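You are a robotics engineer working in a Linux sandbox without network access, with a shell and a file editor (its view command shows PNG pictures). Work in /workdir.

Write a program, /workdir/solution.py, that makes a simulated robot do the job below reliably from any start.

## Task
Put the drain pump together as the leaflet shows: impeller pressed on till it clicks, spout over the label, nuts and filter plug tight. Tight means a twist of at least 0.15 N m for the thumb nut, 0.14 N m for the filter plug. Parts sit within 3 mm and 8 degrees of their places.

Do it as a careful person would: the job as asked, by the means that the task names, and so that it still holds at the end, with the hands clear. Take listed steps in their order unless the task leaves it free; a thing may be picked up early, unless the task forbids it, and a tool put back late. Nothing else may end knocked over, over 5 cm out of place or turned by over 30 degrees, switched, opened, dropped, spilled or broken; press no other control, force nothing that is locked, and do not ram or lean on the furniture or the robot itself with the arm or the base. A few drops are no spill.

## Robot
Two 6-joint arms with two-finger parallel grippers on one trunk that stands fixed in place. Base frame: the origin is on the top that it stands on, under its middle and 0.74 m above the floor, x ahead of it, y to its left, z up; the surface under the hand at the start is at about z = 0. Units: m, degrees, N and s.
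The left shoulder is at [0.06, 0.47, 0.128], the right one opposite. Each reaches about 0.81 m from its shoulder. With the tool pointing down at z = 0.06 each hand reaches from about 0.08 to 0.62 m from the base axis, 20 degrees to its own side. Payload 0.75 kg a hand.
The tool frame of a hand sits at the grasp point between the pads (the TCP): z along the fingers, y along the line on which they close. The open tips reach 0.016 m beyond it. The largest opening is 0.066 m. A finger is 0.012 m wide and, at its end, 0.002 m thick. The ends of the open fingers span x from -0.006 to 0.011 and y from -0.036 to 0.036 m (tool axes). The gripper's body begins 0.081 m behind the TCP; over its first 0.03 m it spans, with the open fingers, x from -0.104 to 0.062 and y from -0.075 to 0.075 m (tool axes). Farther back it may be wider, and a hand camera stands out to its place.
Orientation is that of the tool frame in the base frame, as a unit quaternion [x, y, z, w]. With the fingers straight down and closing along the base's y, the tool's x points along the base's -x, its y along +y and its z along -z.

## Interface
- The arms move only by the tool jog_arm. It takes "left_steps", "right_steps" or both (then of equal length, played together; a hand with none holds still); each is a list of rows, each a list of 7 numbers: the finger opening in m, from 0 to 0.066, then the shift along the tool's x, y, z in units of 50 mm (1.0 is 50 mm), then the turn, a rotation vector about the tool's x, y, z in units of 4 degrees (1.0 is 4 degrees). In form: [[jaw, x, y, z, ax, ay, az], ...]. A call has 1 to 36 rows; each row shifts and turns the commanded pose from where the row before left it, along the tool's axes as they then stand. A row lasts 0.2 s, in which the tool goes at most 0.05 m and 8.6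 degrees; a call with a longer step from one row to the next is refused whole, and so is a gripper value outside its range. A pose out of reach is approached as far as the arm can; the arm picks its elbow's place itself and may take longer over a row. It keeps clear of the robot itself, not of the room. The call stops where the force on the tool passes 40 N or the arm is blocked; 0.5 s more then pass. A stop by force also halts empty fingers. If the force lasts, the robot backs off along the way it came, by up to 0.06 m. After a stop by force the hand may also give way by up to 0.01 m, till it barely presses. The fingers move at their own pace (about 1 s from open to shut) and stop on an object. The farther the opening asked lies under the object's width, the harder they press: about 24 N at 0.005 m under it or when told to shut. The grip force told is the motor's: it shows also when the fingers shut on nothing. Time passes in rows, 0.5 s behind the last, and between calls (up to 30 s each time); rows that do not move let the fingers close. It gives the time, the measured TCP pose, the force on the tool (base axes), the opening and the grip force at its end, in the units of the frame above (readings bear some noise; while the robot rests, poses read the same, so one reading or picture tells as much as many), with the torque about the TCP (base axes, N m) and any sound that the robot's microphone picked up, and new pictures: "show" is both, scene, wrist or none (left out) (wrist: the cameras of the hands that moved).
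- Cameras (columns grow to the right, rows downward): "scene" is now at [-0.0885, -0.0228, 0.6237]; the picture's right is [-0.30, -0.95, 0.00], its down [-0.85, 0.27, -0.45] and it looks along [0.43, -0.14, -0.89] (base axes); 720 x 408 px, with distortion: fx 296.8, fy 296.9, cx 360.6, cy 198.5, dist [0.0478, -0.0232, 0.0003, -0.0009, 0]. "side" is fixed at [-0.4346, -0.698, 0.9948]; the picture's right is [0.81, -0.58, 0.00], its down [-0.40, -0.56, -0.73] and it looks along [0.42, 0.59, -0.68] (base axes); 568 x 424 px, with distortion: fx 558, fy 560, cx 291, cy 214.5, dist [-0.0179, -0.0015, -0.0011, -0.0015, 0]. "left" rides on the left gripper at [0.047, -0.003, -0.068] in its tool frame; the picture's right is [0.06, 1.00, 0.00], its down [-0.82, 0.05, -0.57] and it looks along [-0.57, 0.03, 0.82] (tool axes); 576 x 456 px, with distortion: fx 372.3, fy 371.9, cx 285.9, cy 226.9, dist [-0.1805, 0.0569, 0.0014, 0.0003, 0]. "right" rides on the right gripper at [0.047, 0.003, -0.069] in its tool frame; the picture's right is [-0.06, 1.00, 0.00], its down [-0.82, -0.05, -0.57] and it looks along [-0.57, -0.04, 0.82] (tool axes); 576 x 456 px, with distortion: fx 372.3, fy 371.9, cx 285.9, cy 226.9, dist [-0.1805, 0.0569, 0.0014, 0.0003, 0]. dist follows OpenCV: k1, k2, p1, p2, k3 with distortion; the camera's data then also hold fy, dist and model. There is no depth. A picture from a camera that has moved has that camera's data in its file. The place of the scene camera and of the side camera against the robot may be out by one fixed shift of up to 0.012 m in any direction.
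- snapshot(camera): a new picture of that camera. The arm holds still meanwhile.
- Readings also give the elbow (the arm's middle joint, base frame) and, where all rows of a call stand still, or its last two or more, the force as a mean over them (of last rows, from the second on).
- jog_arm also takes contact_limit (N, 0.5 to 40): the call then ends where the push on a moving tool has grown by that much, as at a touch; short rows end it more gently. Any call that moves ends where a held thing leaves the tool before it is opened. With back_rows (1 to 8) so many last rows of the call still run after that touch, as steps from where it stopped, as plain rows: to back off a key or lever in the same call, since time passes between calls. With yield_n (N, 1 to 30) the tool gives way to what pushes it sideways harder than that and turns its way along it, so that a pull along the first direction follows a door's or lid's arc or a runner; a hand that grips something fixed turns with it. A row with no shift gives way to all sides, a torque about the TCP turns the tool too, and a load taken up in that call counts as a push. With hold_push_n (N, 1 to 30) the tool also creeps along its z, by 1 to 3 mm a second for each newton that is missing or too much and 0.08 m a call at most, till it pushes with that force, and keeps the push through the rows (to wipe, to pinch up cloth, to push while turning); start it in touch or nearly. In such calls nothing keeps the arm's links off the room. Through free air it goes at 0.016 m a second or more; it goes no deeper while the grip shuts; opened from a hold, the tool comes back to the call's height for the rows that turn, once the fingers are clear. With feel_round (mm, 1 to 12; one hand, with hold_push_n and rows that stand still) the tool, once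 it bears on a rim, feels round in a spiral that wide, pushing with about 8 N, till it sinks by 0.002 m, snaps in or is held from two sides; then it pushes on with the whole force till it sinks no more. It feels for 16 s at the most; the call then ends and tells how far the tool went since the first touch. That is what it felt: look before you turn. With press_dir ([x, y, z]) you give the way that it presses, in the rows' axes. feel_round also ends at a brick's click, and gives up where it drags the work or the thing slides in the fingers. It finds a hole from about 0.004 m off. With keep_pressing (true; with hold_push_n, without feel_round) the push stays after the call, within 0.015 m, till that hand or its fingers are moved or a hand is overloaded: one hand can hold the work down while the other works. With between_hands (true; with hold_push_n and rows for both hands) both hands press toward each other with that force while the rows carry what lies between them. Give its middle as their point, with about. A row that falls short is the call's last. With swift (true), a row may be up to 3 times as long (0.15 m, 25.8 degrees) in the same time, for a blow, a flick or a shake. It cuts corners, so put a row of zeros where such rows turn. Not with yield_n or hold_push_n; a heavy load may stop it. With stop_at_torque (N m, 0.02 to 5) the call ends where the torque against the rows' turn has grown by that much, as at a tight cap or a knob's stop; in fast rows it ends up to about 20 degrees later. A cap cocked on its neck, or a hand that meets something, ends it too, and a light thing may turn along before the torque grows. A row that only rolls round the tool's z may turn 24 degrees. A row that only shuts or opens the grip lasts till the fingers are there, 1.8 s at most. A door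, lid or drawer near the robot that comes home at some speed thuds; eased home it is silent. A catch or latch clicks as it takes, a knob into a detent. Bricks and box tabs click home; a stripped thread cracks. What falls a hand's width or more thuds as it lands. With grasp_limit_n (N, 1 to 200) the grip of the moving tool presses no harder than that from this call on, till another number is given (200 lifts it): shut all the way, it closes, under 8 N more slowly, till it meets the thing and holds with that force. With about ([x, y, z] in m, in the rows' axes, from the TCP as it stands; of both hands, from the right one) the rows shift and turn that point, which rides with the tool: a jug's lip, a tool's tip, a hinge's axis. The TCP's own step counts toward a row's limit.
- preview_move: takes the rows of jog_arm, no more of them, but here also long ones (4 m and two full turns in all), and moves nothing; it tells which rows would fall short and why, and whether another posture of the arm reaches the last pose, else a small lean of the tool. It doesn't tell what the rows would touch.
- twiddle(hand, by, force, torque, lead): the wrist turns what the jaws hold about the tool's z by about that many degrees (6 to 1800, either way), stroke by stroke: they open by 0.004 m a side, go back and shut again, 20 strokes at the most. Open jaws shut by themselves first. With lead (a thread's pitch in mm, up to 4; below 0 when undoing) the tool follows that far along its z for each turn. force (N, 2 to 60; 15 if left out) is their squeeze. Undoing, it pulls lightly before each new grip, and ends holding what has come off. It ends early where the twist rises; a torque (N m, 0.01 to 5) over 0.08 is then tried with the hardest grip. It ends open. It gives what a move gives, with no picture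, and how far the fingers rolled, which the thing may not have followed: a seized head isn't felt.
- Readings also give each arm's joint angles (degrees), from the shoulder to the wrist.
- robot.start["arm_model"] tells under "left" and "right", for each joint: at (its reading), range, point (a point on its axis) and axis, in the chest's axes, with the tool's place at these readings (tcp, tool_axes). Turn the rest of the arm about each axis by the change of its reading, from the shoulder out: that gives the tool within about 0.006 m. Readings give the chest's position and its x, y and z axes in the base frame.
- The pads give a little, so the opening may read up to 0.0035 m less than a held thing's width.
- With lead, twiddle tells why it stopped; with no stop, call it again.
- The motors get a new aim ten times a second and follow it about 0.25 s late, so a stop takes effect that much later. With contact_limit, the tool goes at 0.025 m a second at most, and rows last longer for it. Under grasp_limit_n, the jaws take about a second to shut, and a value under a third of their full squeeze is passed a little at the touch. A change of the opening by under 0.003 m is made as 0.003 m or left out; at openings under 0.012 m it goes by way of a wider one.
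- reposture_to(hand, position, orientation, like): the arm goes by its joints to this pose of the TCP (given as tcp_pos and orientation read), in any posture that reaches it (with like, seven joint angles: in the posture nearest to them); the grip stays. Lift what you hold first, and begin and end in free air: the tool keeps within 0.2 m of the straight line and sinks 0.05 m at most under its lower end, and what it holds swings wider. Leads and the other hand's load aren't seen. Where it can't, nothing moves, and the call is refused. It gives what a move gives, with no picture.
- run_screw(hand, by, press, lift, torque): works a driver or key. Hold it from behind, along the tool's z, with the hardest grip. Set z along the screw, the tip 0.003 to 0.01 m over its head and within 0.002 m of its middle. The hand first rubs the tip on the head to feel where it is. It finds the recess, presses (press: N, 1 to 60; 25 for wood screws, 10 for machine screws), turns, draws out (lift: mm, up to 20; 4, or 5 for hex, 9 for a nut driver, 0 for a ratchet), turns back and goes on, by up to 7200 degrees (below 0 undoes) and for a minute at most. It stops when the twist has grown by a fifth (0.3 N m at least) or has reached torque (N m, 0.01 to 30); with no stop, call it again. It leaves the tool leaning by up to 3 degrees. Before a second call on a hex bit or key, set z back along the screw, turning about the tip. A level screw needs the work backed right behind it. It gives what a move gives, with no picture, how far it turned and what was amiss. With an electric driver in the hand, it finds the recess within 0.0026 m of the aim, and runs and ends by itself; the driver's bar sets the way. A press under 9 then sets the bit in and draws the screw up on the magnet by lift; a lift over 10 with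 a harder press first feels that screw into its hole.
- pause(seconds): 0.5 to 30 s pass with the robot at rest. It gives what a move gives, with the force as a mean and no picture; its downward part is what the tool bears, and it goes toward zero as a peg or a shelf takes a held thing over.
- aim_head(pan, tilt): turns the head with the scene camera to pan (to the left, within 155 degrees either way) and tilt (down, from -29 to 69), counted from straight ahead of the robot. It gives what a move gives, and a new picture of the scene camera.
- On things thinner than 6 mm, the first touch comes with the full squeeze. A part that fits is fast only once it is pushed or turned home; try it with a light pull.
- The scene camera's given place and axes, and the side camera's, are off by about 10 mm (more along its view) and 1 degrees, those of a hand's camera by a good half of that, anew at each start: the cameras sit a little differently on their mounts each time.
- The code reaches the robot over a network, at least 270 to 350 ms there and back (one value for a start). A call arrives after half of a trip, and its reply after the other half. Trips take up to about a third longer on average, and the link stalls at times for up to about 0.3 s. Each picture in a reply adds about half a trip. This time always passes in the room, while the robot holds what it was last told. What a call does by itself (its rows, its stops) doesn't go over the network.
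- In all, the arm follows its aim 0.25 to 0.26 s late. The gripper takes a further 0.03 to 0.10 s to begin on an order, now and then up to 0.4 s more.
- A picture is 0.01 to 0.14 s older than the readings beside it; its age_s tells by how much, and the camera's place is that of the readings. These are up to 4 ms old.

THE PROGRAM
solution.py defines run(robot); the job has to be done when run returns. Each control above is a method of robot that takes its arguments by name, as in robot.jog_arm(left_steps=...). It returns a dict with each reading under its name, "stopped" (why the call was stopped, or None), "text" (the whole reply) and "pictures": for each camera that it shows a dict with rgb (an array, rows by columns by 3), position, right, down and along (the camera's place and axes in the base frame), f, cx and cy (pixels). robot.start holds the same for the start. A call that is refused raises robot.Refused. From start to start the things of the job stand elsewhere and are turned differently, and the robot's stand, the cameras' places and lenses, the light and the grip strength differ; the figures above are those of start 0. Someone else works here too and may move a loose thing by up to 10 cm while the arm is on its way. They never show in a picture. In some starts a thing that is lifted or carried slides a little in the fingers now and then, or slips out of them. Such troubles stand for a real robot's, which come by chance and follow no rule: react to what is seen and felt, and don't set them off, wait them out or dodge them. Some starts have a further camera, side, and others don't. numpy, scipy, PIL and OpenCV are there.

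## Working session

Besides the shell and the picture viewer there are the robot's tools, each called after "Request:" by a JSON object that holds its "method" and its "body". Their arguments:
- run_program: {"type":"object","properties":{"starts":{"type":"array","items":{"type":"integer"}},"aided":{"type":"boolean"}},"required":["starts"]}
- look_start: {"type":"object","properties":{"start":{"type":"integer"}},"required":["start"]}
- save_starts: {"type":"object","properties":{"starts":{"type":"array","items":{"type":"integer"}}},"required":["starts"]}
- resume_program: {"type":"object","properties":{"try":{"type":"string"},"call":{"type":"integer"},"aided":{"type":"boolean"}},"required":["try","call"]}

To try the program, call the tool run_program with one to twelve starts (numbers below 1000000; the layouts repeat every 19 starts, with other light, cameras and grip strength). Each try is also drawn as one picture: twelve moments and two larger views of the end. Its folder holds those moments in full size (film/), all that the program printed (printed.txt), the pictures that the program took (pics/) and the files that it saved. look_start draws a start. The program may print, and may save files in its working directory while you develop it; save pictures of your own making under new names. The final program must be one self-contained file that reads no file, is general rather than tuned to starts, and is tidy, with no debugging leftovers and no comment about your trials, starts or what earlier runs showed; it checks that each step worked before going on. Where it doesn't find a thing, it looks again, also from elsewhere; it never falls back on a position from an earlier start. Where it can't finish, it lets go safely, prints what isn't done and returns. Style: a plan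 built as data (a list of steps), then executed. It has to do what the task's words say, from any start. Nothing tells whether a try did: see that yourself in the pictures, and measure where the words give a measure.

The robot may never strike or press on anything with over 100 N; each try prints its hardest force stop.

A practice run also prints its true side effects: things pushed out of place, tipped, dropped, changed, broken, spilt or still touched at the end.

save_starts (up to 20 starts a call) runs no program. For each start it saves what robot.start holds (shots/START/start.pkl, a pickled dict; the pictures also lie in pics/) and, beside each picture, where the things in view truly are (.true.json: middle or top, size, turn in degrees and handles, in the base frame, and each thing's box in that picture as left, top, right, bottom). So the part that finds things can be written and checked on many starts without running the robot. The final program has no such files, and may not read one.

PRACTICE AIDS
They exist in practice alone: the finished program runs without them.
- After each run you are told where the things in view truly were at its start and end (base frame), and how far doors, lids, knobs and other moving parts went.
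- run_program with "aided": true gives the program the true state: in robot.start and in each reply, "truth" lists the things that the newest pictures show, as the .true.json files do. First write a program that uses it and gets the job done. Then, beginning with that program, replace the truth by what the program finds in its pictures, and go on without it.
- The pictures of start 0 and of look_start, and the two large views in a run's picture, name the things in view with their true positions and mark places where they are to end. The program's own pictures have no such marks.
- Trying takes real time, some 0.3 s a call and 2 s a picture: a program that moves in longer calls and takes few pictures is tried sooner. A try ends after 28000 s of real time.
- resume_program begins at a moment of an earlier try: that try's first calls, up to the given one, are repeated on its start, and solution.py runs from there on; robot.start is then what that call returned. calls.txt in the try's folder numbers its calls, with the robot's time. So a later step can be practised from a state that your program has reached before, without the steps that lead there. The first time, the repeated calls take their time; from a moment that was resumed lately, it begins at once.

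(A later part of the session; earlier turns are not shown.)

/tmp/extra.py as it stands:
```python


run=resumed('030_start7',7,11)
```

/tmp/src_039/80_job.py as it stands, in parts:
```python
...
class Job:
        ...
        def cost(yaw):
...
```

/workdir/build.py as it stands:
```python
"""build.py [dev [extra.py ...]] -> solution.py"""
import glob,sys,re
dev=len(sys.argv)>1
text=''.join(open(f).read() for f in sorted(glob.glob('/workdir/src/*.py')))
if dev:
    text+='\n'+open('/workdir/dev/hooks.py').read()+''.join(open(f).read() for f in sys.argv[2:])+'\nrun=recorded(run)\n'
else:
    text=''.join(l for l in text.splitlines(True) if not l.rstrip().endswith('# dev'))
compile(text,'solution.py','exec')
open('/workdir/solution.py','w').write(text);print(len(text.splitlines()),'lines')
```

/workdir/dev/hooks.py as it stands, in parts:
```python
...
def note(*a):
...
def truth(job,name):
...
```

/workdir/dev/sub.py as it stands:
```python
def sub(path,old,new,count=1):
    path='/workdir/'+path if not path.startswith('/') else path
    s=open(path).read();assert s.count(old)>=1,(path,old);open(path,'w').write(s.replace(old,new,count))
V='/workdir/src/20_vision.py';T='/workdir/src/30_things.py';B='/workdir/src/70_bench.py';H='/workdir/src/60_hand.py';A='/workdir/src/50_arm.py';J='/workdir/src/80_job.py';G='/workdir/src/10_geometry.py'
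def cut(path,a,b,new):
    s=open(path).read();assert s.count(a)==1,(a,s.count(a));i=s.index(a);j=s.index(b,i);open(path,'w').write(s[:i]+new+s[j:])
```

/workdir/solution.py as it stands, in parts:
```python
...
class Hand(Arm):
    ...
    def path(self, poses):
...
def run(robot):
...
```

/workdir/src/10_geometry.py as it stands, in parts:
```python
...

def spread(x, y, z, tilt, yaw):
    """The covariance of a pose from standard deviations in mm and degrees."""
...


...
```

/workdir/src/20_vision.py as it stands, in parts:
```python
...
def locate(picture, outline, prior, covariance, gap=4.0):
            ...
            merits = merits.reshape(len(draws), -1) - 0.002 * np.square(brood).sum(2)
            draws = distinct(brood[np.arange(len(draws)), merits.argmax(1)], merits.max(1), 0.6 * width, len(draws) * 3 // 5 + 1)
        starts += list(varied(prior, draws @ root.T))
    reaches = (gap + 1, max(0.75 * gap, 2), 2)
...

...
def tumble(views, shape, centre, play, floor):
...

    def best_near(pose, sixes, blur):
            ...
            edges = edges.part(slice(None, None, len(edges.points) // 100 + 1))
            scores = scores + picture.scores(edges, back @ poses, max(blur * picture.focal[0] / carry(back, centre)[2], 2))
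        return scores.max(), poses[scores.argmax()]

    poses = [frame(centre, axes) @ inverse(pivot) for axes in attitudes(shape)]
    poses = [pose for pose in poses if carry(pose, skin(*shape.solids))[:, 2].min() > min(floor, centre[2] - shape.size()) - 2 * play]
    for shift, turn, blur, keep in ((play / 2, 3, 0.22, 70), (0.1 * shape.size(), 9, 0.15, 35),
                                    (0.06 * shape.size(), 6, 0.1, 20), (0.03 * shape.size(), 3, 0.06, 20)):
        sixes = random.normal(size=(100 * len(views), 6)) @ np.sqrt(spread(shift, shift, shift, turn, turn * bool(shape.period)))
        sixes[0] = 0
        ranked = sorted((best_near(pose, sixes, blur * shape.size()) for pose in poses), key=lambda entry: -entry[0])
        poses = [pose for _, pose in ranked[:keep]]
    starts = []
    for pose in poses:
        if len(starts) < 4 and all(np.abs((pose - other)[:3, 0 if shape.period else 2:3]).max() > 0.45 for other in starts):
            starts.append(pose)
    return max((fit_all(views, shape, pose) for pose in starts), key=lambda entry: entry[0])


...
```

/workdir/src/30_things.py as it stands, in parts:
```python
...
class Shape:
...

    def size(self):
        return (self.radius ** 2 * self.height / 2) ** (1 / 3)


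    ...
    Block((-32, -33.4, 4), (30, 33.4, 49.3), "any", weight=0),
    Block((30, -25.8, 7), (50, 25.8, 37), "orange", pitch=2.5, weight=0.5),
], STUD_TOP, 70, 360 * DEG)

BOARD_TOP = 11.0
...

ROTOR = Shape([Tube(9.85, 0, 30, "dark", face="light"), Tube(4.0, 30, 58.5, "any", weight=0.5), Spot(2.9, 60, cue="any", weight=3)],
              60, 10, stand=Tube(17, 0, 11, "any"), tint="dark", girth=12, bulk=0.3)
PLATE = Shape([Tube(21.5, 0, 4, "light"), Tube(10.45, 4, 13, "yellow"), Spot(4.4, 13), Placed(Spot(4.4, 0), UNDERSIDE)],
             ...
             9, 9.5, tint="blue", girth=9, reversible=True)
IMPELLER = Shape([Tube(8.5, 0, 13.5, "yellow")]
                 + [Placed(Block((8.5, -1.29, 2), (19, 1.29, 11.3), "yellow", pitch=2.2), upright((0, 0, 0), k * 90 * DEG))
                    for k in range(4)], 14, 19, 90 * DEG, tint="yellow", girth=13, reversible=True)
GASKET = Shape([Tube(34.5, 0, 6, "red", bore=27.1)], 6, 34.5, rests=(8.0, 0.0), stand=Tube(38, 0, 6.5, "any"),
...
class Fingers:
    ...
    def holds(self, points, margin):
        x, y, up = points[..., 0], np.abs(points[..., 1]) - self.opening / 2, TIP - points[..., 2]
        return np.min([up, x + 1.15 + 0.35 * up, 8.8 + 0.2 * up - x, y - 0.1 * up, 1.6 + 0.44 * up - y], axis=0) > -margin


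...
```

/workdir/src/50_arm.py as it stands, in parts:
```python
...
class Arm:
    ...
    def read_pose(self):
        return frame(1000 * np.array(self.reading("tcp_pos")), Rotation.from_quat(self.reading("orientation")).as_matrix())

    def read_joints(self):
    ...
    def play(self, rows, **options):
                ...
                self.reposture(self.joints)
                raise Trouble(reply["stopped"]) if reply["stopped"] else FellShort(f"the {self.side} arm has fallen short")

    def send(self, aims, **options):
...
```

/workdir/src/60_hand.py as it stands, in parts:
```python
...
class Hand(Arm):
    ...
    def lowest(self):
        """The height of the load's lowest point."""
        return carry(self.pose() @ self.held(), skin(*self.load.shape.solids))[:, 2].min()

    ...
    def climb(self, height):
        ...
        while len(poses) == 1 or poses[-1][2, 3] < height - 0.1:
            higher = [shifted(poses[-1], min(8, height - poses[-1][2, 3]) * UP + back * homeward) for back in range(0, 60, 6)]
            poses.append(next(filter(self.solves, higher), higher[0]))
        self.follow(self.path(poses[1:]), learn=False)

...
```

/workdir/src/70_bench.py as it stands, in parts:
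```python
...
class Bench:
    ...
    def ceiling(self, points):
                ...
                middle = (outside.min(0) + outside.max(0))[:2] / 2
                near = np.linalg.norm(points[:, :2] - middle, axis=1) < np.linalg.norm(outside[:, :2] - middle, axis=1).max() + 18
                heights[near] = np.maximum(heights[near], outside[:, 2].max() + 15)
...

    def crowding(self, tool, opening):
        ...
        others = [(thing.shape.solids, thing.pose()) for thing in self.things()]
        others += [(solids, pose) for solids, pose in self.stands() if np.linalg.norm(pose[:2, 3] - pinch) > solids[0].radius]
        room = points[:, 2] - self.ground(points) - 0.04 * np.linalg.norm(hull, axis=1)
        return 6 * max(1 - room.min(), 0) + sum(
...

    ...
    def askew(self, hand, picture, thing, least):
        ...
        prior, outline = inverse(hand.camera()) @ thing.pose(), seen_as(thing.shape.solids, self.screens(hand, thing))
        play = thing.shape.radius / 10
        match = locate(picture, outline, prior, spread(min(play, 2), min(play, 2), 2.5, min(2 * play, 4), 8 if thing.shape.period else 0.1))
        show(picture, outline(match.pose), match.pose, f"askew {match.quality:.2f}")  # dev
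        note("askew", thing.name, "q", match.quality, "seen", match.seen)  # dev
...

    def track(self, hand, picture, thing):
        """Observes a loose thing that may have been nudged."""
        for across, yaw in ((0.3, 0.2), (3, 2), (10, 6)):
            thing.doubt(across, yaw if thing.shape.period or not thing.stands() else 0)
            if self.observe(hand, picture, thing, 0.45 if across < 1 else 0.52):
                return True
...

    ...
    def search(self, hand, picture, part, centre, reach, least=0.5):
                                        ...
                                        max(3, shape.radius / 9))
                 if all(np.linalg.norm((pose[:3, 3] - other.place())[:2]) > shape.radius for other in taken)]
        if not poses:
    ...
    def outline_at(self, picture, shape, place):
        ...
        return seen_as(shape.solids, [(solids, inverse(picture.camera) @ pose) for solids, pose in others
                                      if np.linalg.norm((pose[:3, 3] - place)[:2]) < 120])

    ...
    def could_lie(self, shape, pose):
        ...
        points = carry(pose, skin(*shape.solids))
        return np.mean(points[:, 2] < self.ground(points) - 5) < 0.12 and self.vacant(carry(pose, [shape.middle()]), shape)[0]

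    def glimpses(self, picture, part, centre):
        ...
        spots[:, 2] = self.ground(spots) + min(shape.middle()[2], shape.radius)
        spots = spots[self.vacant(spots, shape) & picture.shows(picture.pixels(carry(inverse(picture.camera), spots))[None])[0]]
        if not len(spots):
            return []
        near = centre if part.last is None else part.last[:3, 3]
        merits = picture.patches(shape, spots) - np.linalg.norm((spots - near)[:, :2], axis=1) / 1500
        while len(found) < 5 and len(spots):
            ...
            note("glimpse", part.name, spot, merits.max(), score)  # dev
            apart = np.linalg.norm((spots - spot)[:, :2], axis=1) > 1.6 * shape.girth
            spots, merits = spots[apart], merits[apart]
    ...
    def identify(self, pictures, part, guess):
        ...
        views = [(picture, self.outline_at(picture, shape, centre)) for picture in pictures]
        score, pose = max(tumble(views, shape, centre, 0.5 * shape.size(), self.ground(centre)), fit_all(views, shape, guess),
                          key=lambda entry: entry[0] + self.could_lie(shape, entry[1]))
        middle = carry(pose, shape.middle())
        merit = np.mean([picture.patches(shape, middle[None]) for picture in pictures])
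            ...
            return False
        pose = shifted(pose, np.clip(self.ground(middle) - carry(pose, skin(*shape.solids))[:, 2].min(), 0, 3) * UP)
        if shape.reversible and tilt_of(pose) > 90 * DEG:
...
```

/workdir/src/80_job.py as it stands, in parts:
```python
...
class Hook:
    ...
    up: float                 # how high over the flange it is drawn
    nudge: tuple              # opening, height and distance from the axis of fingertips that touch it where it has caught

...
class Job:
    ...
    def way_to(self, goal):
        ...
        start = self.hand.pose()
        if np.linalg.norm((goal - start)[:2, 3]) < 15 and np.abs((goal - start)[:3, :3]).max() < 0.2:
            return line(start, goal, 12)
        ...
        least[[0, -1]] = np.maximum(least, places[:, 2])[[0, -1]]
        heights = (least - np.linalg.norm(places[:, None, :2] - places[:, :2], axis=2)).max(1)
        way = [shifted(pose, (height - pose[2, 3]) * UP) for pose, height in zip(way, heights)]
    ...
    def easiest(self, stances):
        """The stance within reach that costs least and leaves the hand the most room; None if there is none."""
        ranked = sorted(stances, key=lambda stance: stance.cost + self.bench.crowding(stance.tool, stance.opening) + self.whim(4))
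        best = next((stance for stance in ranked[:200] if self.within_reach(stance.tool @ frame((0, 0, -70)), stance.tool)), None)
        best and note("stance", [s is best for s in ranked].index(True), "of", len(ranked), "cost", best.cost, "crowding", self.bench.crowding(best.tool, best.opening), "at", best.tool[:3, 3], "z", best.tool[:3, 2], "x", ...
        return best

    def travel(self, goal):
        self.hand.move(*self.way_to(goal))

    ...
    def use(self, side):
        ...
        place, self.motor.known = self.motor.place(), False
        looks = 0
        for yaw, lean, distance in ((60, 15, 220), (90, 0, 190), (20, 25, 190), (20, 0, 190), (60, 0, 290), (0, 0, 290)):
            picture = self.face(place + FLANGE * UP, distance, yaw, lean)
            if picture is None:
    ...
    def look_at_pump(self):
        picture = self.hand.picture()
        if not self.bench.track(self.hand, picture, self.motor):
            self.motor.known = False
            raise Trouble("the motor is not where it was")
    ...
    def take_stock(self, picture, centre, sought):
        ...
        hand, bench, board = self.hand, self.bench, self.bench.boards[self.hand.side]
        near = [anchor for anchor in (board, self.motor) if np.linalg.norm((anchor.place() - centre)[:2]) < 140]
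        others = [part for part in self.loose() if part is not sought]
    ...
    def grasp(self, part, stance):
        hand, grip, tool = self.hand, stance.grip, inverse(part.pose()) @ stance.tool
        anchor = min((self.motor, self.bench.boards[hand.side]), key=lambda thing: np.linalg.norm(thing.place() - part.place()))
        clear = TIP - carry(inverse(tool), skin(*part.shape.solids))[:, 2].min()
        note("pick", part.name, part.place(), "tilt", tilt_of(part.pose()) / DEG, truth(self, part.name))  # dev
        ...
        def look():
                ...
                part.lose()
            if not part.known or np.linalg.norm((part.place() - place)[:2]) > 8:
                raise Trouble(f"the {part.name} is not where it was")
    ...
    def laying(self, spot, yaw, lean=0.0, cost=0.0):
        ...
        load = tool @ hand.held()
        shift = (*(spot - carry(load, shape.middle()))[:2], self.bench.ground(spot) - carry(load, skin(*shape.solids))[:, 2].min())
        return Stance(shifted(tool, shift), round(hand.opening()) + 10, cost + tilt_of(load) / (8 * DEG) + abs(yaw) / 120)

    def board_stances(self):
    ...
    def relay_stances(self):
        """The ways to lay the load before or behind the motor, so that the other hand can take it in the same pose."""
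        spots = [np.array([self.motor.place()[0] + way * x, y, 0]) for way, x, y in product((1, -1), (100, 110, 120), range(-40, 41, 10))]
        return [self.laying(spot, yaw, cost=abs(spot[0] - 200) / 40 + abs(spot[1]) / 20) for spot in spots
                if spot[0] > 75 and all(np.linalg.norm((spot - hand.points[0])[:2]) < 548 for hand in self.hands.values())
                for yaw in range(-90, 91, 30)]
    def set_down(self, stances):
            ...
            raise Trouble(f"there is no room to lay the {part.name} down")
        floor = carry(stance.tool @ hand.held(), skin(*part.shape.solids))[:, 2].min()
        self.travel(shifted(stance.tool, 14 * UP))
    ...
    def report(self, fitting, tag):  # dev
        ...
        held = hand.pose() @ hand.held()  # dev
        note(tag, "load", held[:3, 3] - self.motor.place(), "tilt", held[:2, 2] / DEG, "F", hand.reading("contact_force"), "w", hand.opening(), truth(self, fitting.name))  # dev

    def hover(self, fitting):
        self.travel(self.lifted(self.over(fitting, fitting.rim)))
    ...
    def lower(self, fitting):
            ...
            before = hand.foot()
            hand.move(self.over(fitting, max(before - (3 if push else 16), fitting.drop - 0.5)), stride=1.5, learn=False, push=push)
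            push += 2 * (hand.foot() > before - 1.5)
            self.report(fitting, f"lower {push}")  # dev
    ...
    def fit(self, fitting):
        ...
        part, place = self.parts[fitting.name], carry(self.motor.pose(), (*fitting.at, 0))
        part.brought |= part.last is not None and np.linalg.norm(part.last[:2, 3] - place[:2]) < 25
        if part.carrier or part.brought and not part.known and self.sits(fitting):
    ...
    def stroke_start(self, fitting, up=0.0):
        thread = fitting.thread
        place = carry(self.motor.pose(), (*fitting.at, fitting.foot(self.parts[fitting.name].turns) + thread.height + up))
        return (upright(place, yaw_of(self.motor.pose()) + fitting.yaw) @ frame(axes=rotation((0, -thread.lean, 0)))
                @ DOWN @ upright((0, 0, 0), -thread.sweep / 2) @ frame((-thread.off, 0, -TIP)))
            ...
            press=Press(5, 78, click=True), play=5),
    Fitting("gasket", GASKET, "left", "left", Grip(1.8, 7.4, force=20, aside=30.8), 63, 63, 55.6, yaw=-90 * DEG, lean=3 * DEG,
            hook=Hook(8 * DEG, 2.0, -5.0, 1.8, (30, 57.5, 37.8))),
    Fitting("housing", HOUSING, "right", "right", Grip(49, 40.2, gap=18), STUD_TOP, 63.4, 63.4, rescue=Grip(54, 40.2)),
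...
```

```bash
cd /workdir && python3 - <<'E'
exec(open('/workdir/dev/sub.py').read())
sub(G,'def spread(','''def level_gap(a, b):
    """How far points lie apart, as seen from above."""
    return np.linalg.norm(a[..., :2] - b[..., :2], axis=-1)


def spread(''')
sub(T,'''    def size(self):
''','''    def lowest(self, pose):
        """The height of its lowest point in this pose."""
        return carry(pose, skin(*self.solids))[:, 2].min()

    def size(self):
''')
sub(V,'''            draws = distinct(brood[np.arange(len(draws)), merits.argmax(1)], merits.max(1), 0.6 * width, len(draws) * 3 // 5 + 1)
''','''            fittest = brood[np.arange(len(draws)), merits.argmax(1)]
            draws = distinct(fittest, merits.max(1), 0.6 * width, len(draws) * 3 // 5 + 1)
''')
sub(V,'''            scores = scores + picture.scores(edges, back @ poses, max(blur * picture.focal[0] / carry(back, centre)[2], 2))
''','''            gap = max(blur * picture.focal[0] / carry(back, centre)[2], 2)
            scores = scores + picture.scores(edges, back @ poses, gap)
''')
sub(V,'carry(pose, skin(*shape.solids))[:, 2].min() > min(','shape.lowest(pose) > min(')
sub(V,'''        sixes = random.normal(size=(100 * len(views), 6)) @ np.sqrt(spread(shift, shift, shift, turn, turn * bool(shape.period)))
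''','''        scatter = np.sqrt(spread(shift, shift, shift, turn, turn * bool(shape.period)))
        sixes = random.normal(size=(100 * len(views), 6)) @ scatter
''')
sub(V,'''    starts = []
    for pose in poses:
        if len(starts) < 4 and all(np.abs((pose - other)[:3, 0 if shape.period else 2:3]).max() > 0.45 for other in starts):
''','''    starts, axes = [], [0, 1, 2] if shape.period else [2]
    for pose in poses:
        if len(starts) < 4 and all(np.abs((pose - other)[:3, axes]).max() > 0.45 for other in starts):
''')
sub(T,'''weight=0.5), Spot(2.9, 60, cue="any", weight=3)],
              60, 10,''','''weight=0.5),
               Spot(2.9, 60, cue="any", weight=3)],
              60, 10,''')
sub(T,'''IMPELLER = Shape([Tube(8.5, 0, 13.5, "yellow")]
                 + [Placed(Block((8.5, -1.29, 2), (19, 1.29, 11.3), "yellow", pitch=2.2), upright((0, 0, 0), k * 90 * DEG))
                    for k in range(4)], 14,''','''VANE = Block((8.5, -1.29, 2), (19, 1.29, 11.3), "yellow", pitch=2.2)
IMPELLER = Shape([Tube(8.5, 0, 13.5, "yellow")] + [Placed(VANE, upright((0, 0, 0), k * 90 * DEG)) for k in range(4)],
                 14,''')
sub(T,'''        return np.min([up, x + 1.15 + 0.35 * up, 8.8 + 0.2 * up - x, y - 0.1 * up, 1.6 + 0.44 * up - y], axis=0) > -margin
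''','''        depths = [up, x + 1.15 + 0.35 * up, 8.8 + 0.2 * up - x, y - 0.1 * up, 1.6 + 0.44 * up - y]
        return np.min(depths, axis=0) > -margin
''')
sub(A,'''        return frame(1000 * np.array(self.reading("tcp_pos")), Rotation.from_quat(self.reading("orientation")).as_matrix())
''','''        axes = Rotation.from_quat(self.reading("orientation")).as_matrix()
        return frame(1000 * np.array(self.reading("tcp_pos")), axes)
''')
sub(A,'''                raise Trouble(reply["stopped"]) if reply["stopped"] else FellShort(f"the {self.side} arm has fallen short")
''','''                if reply["stopped"]:
                    raise Trouble(reply["stopped"])
                raise FellShort(f"the {self.side} arm has fallen short")
''')
sub(H,'''            higher = [shifted(poses[-1], min(8, height - poses[-1][2, 3]) * UP + back * homeward) for back in range(0, 60, 6)]
''','''            up = min(8, height - poses[-1][2, 3]) * UP
            higher = [shifted(poses[-1], up + back * homeward) for back in range(0, 60, 6)]
''')
sub(H,'return carry(self.pose() @ self.held(), skin(*self.load.shape.solids))[:, 2].min()','return self.load.shape.lowest(self.pose() @ self.held())')
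sub(B,'np.linalg.norm(points[:, :2] - middle, axis=1) < np.linalg.norm(outside[:, :2] - middle, axis=1).max() + 18','level_gap(points, middle) < level_gap(outside, middle).max() + 18')
sub(B,'''        others += [(solids, pose) for solids, pose in self.stands() if np.linalg.norm(pose[:2, 3] - pinch) > solids[0].radius]
''','''        others += [(solids, pose) for solids, pose in self.stands() if level_gap(pose[:3, 3], pinch) > solids[0].radius]
''')
sub(B,'''        play = thing.shape.radius / 10
        match = locate(picture, outline, prior, spread(min(play, 2), min(play, 2), 2.5, min(2 * play, 4), 8 if thing.shape.period else 0.1))
''','''        play = min(thing.shape.radius / 10, 2)
        match = locate(picture, outline, prior, spread(play, play, 2.5, 2 * play, 8 if thing.shape.period else 0.1))
''')
sub(B,'''        return np.mean(points[:, 2] < self.ground(points) - 5) < 0.12 and self.vacant(carry(pose, [shape.middle()]), shape)[0]
''','''        sunk = np.mean(points[:, 2] < self.ground(points) - 5)
        return sunk < 0.12 and self.vacant(carry(pose, [shape.middle()]), shape)[0]
''')
sub(B,'''        spots = spots[self.vacant(spots, shape) & picture.shows(picture.pixels(carry(inverse(picture.camera), spots))[None])[0]]
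''','''        shown = picture.shows(picture.pixels(carry(inverse(picture.camera), spots))[None])[0]
        spots = spots[self.vacant(spots, shape) & shown]
''')
sub(B,'''        score, pose = max(tumble(views, shape, centre, 0.5 * shape.size(), self.ground(centre)), fit_all(views, shape, guess),
                          key=lambda entry: entry[0] + self.could_lie(shape, entry[1]))
''','''        fits = tumble(views, shape, centre, 0.5 * shape.size(), self.ground(centre)), fit_all(views, shape, guess)
        score, pose = max(fits, key=lambda entry: entry[0] + self.could_lie(shape, entry[1]))
''')
sub(B,'self.ground(middle) - carry(pose, skin(*shape.solids))[:, 2].min()','self.ground(middle) - shape.lowest(pose)')
sub(B,'np.linalg.norm((pose[:3, 3] - other.place())[:2])','level_gap(pose[:3, 3], other.place())')
sub(B,'np.linalg.norm((pose[:3, 3] - place)[:2])','level_gap(pose[:3, 3], place)')
sub(B,'np.linalg.norm((spots - near)[:, :2], axis=1)','level_gap(spots, near)')
sub(B,'np.linalg.norm((spots - spot)[:, :2], axis=1)','level_gap(spots, spot)')
sub(B,'''    def track(self, hand, picture, thing):
        """Observes a loose thing that may have been nudged."""
        for across, yaw in ((0.3, 0.2), (3, 2), (10, 6)):
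''','''    def track(self, hand, picture, thing, least=0.52):
        """Observes a loose thing that may have been nudged; `least` is the quality asked of the widest look."""
        for across, yaw, quality in ((0.3, 0.2, 0.45), (3, 2, 0.52), (10, 6, least)):
''')
sub(B,'thing, 0.45 if across < 1 else 0.52)','thing, quality)')
sub(J,'''        if not self.bench.track(self.hand, picture, self.motor):
''','''        if not self.bench.track(self.hand, picture, self.motor, least=0.36):
''')
sub(J,'# opening, height and distance from the axis of fingertips that touch it where it has caught','# opening, height and radius at which the fingertips touch it if it has caught')
sub(J,'''        ranked = sorted(stances, key=lambda stance: stance.cost + self.bench.crowding(stance.tool, stance.opening) + self.whim(4))
        best = next((stance for stance in ranked[:200] if self.within_reach(stance.tool @ frame((0, 0, -70)), stance.tool)), None)
''','''        def cost(stance):
            return stance.cost + self.bench.crowding(stance.tool, stance.opening) + self.whim(4)

        for stance in sorted(stances, key=cost)[:200]:
            if self.within_reach(stance.tool @ frame((0, 0, -70)), stance.tool):
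''')
cut(J,'        best and note("stance"','\n    def travel','''                note("stance", "cost", stance.cost, "crowding", self.bench.crowding(stance.tool, stance.opening), "at", stance.tool[:3, 3], "z", stance.tool[:3, 2], "x", stance.tool[:3, 0])  # dev
                return stance
        return None
''')
sub(J,'''        looks = 0
        for yaw, lean, distance in ((60, 15, 220), (90, 0, 190), (20, 25, 190), (20, 0, 190), (60, 0, 290), (0, 0, 290)):
''','''        looks, views = 0, ((60, 15, 220), (90, 0, 190), (20, 25, 190), (20, 0, 190), (60, 0, 290), (0, 0, 290))
        for yaw, lean, distance in views:
''')
sub(J,'key=lambda thing: np.linalg.norm(thing.place() - part.place()))','''
                     key=lambda thing: level_gap(thing.place(), part.place()))''')
sub(J,'self.bench.boards[hand.side]), \n','self.bench.boards[hand.side]),\n')
sub(J,'TIP - carry(inverse(tool), skin(*part.shape.solids))[:, 2].min()','TIP - part.shape.lowest(inverse(tool))')
sub(J,'self.bench.ground(spot) - carry(load, skin(*shape.solids))[:, 2].min())','self.bench.ground(spot) - shape.lowest(load))')
sub(J,'''        return Stance(shifted(tool, shift), round(hand.opening()) + 10, cost + tilt_of(load) / (8 * DEG) + abs(yaw) / 120)
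''','''        cost += tilt_of(load) / (8 * DEG) + abs(yaw) / 120
        return Stance(shifted(tool, shift), round(hand.opening()) + 10, cost)
''')
sub(J,'''        spots = [np.array([self.motor.place()[0] + way * x, y, 0]) for way, x, y in product((1, -1), (100, 110, 120), range(-40, 41, 10))]
''','''        spots = [np.array([self.motor.place()[0] + way * x, y, 0])
                 for way, x, y in product((1, -1), (100, 110, 120), range(-40, 41, 10))]
''')
sub(J,'np.linalg.norm((spot - hand.points[0])[:2])','level_gap(spot, hand.points[0])')
sub(J,'carry(stance.tool @ hand.held(), skin(*part.shape.solids))[:, 2].min()','part.shape.lowest(stance.tool @ hand.held())')
sub(J,'''            hand.move(self.over(fitting, max(before - (3 if push else 16), fitting.drop - 0.5)), stride=1.5, learn=False, push=push)
''','''            foot = max(before - (3 if push else 16), fitting.drop - 0.5)
            hand.move(self.over(fitting, foot), stride=1.5, learn=False, push=push)
''')
sub(J,'''        thread = fitting.thread
        place = carry(self.motor.pose(), (*fitting.at, fitting.foot(self.parts[fitting.name].turns) + thread.height + up))
''','''        thread, foot = fitting.thread, fitting.foot(self.parts[fitting.name].turns)
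        place = carry(self.motor.pose(), (*fitting.at, foot + thread.height + up))
''')
sub(J,'''63, 63, 55.6, yaw=-90 * DEG, lean=3 * DEG,
            hook=''','''63, 63, 55.6,
            yaw=-90 * DEG, lean=3 * DEG, hook=''')
sub(J,'np.linalg.norm((goal - start)[:2, 3]) < 15','level_gap(start[:3, 3], goal[:3, 3]) < 15')
sub(J,'np.linalg.norm(places[:, None, :2] - places[:, :2], axis=2)','level_gap(places[:, None], places)')
sub(J,'np.linalg.norm((anchor.place() - centre)[:2])','level_gap(anchor.place(), centre)')
sub(J,'np.linalg.norm((part.place() - place)[:2])','level_gap(part.place(), place)')
sub(J,'np.linalg.norm(part.last[:2, 3] - place[:2])','level_gap(part.last[:3, 3], place)')
sub(J,'''truth(self, fitting.name))  # dev

    def hover''','''truth(self, fitting.name))  # dev
    # dev
    def hover''')
E
grep -n '.\{121,\}' src/*.py | grep -v '# dev$'; grep -n "norm(" src/70_bench.py src/80_job.py | grep -v '# dev' | cut -c1-170; grep -n "play\b" src/70_bench.py; grep -n "def askew" -A8 src/70_bench.py | cut -c1-200
```

```text
src/70_bench.py:93:        room = points[:, 2] - self.ground(points) - 0.04 * np.linalg.norm(hull, axis=1)
src/70_bench.py:103:        return max(spots, key=lambda spot: min(np.linalg.norm((spot - place)[:2]) - radius for place, radius in taken))
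src/70_bench.py:132:                and np.linalg.norm(other.place() - place) < other.shape.radius + thing.shape.radius + 50]
src/70_bench.py:133:        near += [(solids, back @ pose) for solids, pose in self.stands() if np.linalg.norm(pose[:3, 3] - place) < 70]
src/70_bench.py:292:        centre = spots[(merits * self.vacant(spots, shape) - np.linalg.norm(spots - place, axis=1) / 400).argmax()]
src/80_job.py:235:        views += [(place, 40) for place in sorted(grid, key=lambda place: np.linalg.norm(place - home))]
src/80_job.py:593:        if np.linalg.norm((hand.pose() - self.stroke_start(fitting))[:3, 3]) > 8:
src/80_job.py:631:                if until() or np.linalg.norm((hand.pose() - self.stroke_start(fitting))[:3, 3]) > 3.5:
160:        play = min(thing.shape.radius / 10, 2)
161:        match = locate(picture, outline, prior, spread(play, play, 2.5, 2 * play, 8 if thing.shape.period else 0.1))
157:    def askew(self, hand, picture, thing, least):
158-        """How a thing lies shifted and tilted against its expected pose; None if it is not there."""
159-        prior, outline = inverse(hand.camera()) @ thing.pose(), seen_as(thing.shape.solids, self.screens(hand, thing))
160-        play = min(thing.shape.radius / 10, 2)
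161-        match = locate(picture, outline, prior, spread(play, play, 2.5, 2 * play, 8 if thing.shape.period else 0.1))
162-        show(picture, outline(match.pose), match.pose, f"askew {match.quality:.2f}")  # dev
163-        note("askew", thing.name, "q", match.quality, "seen", match.seen)  # dev
164-        return unstep(inverse(prior) @ match.pose) if match.quality > least and match.seen > 0.12 else None
165-
```

```bash
cd /workdir && python3 - <<'E'
exec(open('/workdir/dev/sub.py').read())
sub(B,'np.linalg.norm((spot - place)[:2])','level_gap(spot, place)')
E
python3 build.py; cat dev/replay.py; sed -n 1,70p dev/hooks.py | cut -c1-160
```

```text
2106 lines
exec(open('/workdir/dev/common.py').read())
import glob,sys
DEV['out']='/tmp/rp';os.makedirs('/tmp/rp',exist_ok=True)
class Done(BaseException): pass
class Fake:
    class Refused(Exception): pass
    def __init__(s,n,stop=10**9):
        s.dir=glob.glob(f'/workdir/runs/{n}' if '_' in str(n) else f'/workdir/runs/{int(n):03d}_*')[0];s.start,s.calls=pickle.load(open(s.dir+'/rec.pkl','rb'));s.start=unpack(s.start);s.i=0;s.stop=stop
    def __getattr__(s,name):
        if name.startswith('__'): raise AttributeError(name)
        def call(**k):
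            if s.i>=min(s.stop,len(s.calls)): raise Done()
            n,_,r=s.calls[s.i];s.i+=1
            assert n==name,(s.i,n,name)
            if isinstance(r,str): raise s.Refused(r)
            return unpack(r)
        return call
def job_at(n,state,call):
    """the job as saved at a checkpoint, with the readings and picture of a later call of run n"""
    f=Fake(n);job=restore(state,Recorder(f))
    for _,_,r in f.calls[:call]:
        if not isinstance(r,str):
            job.link.reply={**job.link.reply,**r}
            for l in job.link.listeners: l()
    data=unpack(f.calls[call-1][2])['pictures'];cam=list(data)[0];p=Picture(data[cam])
    if cam in job.hands: job.hands[cam].mask(p)
    return job,p

import pickle,time,traceback,os
np.set_printoptions(precision=2,suppress=True,linewidth=220)
DEV={'calls':[],'shots':0,'out':'.'}
def note(*a):
    with open(DEV['out']+'/log.txt','a') as f: print(f"[{len(DEV['calls'])}]",*[f'{x:.2f}' if isinstance(x,(float,np.floating)) else x for x in a],file=f)
def trace(*a):
    with open(DEV['out']+'/trace.txt','a') as f: print(f"[{len(DEV['calls'])}]",*a,file=f)
class Saver(pickle.Pickler):
    def persistent_id(s,o):
        if isinstance(o,Recorder): return 'robot'
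        return s.names.get(id(o))
def checkpoint(job,index):
    with open(f"{DEV['out']}/state_{index}.pkl",'wb') as f:
        p=Saver(f);p.names={id(v):k for k,v in globals().items() if isinstance(v,type) and v.__module__==Saver.__module__ or isinstance(v,Shape)}
        p.dump((job,DEV.get('base',0)+len(DEV['calls'])))
    note('=== step',index,'call',DEV.get('base',0)+len(DEV['calls']),'t',job.link.reply['t'])
def restore(path,robot):
    class U(pickle.Unpickler):
        def persistent_load(s,k): return robot if k=='robot' else globals()[k]
    job,DEV['base']=U(open(path,'rb')).load();print('restored',job.link.reply['t'],robot.start['t']);return job
def overlay(pic,items,scale=1.5,rot=True,text=None):
    im=np.clip((pic.root/16)**2-4,0,255).astype(np.uint8)[:,:,::-1]
    im=cv2.resize(im,None,fx=scale,fy=scale,interpolation=cv2.INTER_CUBIC)
    for edges,pose in items:
        if not len(edges.points): continue
        px,n,off,st,sh=pic.nearest_edges(edges,pose,2)
        for q,o,s,h,w in zip(px,off,st,sh,edges.weights):
            if h and w: cv2.circle(im,tuple(np.round(((q+.5)*scale-.5)*16).astype(int)),int(11*scale),(0,255,0) if s>.25 and abs(o)<1 else (255,0,255),-1,cv2.LI
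    if rot: im=im[::-1,::-1].copy()
    if text: cv2.putText(im,text,(4,16),0,.5,(255,255,0),1,cv2.LINE_AA)
    return im
def tile(ims,cols,out='/workdir/pics/m.png'):
    h=max(i.shape[0] for i in ims);w=max(i.shape[1] for i in ims)
    W=np.zeros((h*((len(ims)+cols-1)//cols),w*cols,3),np.uint8)
    for k,i in enumerate(ims): W[k//cols*h:k//cols*h+i.shape[0],k%cols*w:k%cols*w+i.shape[1]]=i
    cv2.imwrite(out,W)
def show(pic,edges,pose,text):
    if not hasattr(pic,'items'): pic.items=[];pic.text=f"{len(DEV['calls'])}";pic.n=len(DEV['calls'])
    pic.items.append((edges,pose));pic.text+=' '+text
    cv2.imwrite(f"{DEV['out']}/ov_{pic.n:04d}.jpg",overlay(pic,pic.items,1.25,pic.width<600,pic.text),[1,90])
class Recorder:
    def __init__(s,robot): s.r=robot;s.start=robot.start;s.Refused=robot.Refused
    def __getattr__(s,name):
        if name.startswith('__'): raise AttributeError(name)
        def call(**k):
            try: reply=getattr(s.r,name)(**k)
            except s.Refused as e:
                DEV['calls'].append((name,k,str(e)));raise
            DEV['calls'].append((name,k,reply));return reply
        return call
def pack(reply):
    if isinstance(reply,str) or not reply.get('pictures'): return reply
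    return {**reply,'pictures':{c:{**p,'rgb':cv2.imencode('.png',p['rgb'])[1]} for c,p in reply['pictures'].items()}}
def unpack(reply):
    if isinstance(reply,str) or not reply.get('pictures'): return reply
    return {**reply,'pictures':{c:{**p,'rgb':cv2.imdecode(p['rgb'],1)} for c,p in reply['pictures'].items()}}
def recorded(fn):
    def run(robot):
        try: fn(Recorder(robot))
        except Exception: print(traceback.format_exc())
        pickle.dump((pack(robot.start),[(n,k,pack(r)) for n,k,r in DEV['calls']]),open('rec.pkl','wb'))
    return run
def truth(job,name):
    T=job.link.reply.get('truth',[]);M=[t for t in T if t['name']=='pump motor']
    o=np.array(M[0]['centre'])*[1,1,0] if M else 0
    return ' | '.join(f"TRUE {'rel' if M else 'abs'} {(1000*(np.array(t['centre'])-o))[:2].round()} z {(1000*np.array(t['foot_top_z'])).round()} yaw {t['yaw']} 


def resumed(path,first,last=99):
```

```bash
cd /workdir && cat > dev/same.py <<'E'
"""same.py RUN_DIR : replays a recorded run against solution.py and compares the commands"""
import pickle,sys,cv2,numpy as np,time
sys.path.insert(0,'/workdir');import solution
def unpack(reply):
    reply={k:v for k,v in reply.items() if k!='truth'}
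    if not reply.get('pictures'): return reply
    return {**reply,'pictures':{c:{**p,'rgb':cv2.imdecode(p['rgb'],1)} for c,p in reply['pictures'].items()}}
class Fake:
    class Refused(Exception): pass
    def __init__(s,d):
        s.start,s.calls=pickle.load(open(d+'/rec.pkl','rb'));s.start=unpack(s.start);s.i=0;s.worst=0
    def __getattr__(s,name):
        def call(**k):
            n,k0,r=s.calls[s.i];s.i+=1
            assert n==name and k.keys()==k0.keys(),(s.i,n,name)
            for a in k:
                if isinstance(k[a],str): assert k[a]==k0[a]
                else:
                    assert np.shape(k[a])==np.shape(k0[a]),(s.i,a)
                    s.worst=max(s.worst,np.abs(np.array(k[a])-k0[a]).max())
            if isinstance(r,str): raise s.Refused(r)
            return unpack(r)
        return call
f=Fake(sys.argv[1]);t=time.time()
try: solution.run(f)
finally: print(sys.argv[1],f.i,'of',len(f.calls),'worst',f.worst,round(time.time()-t),'s')
E
export OMP_NUM_THREADS=1 OPENBLAS_NUM_THREADS=1; (timeout 560 python3 dev/same.py runs/046_start100 2>&1 | tail -5) & (timeout 560 python3 dev/same.py runs/046_start110 2>&1 | tail -5); wait
```

```text
run the left nut down: the left nut has slipped out of the fingers
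The pump is put together.
runs/046_start110 1374 of 1374 worst 0 125 s
run the right nut down: the right nut has slipped out of the fingers
run the right nut down: the right nut has slipped out of the fingers
The pump is put together.
runs/046_start100 1475 of 1475 worst 0 134 s
```

```bash
cd /workdir && cp -r src bak/src_047 && cp solution.py bak/solution_047.py && grep -c "truth\|# dev" solution.py; md5sum solution.py
```

```text
0
da1b5fc03b51a6557937aef63e2a756c  solution.py
```

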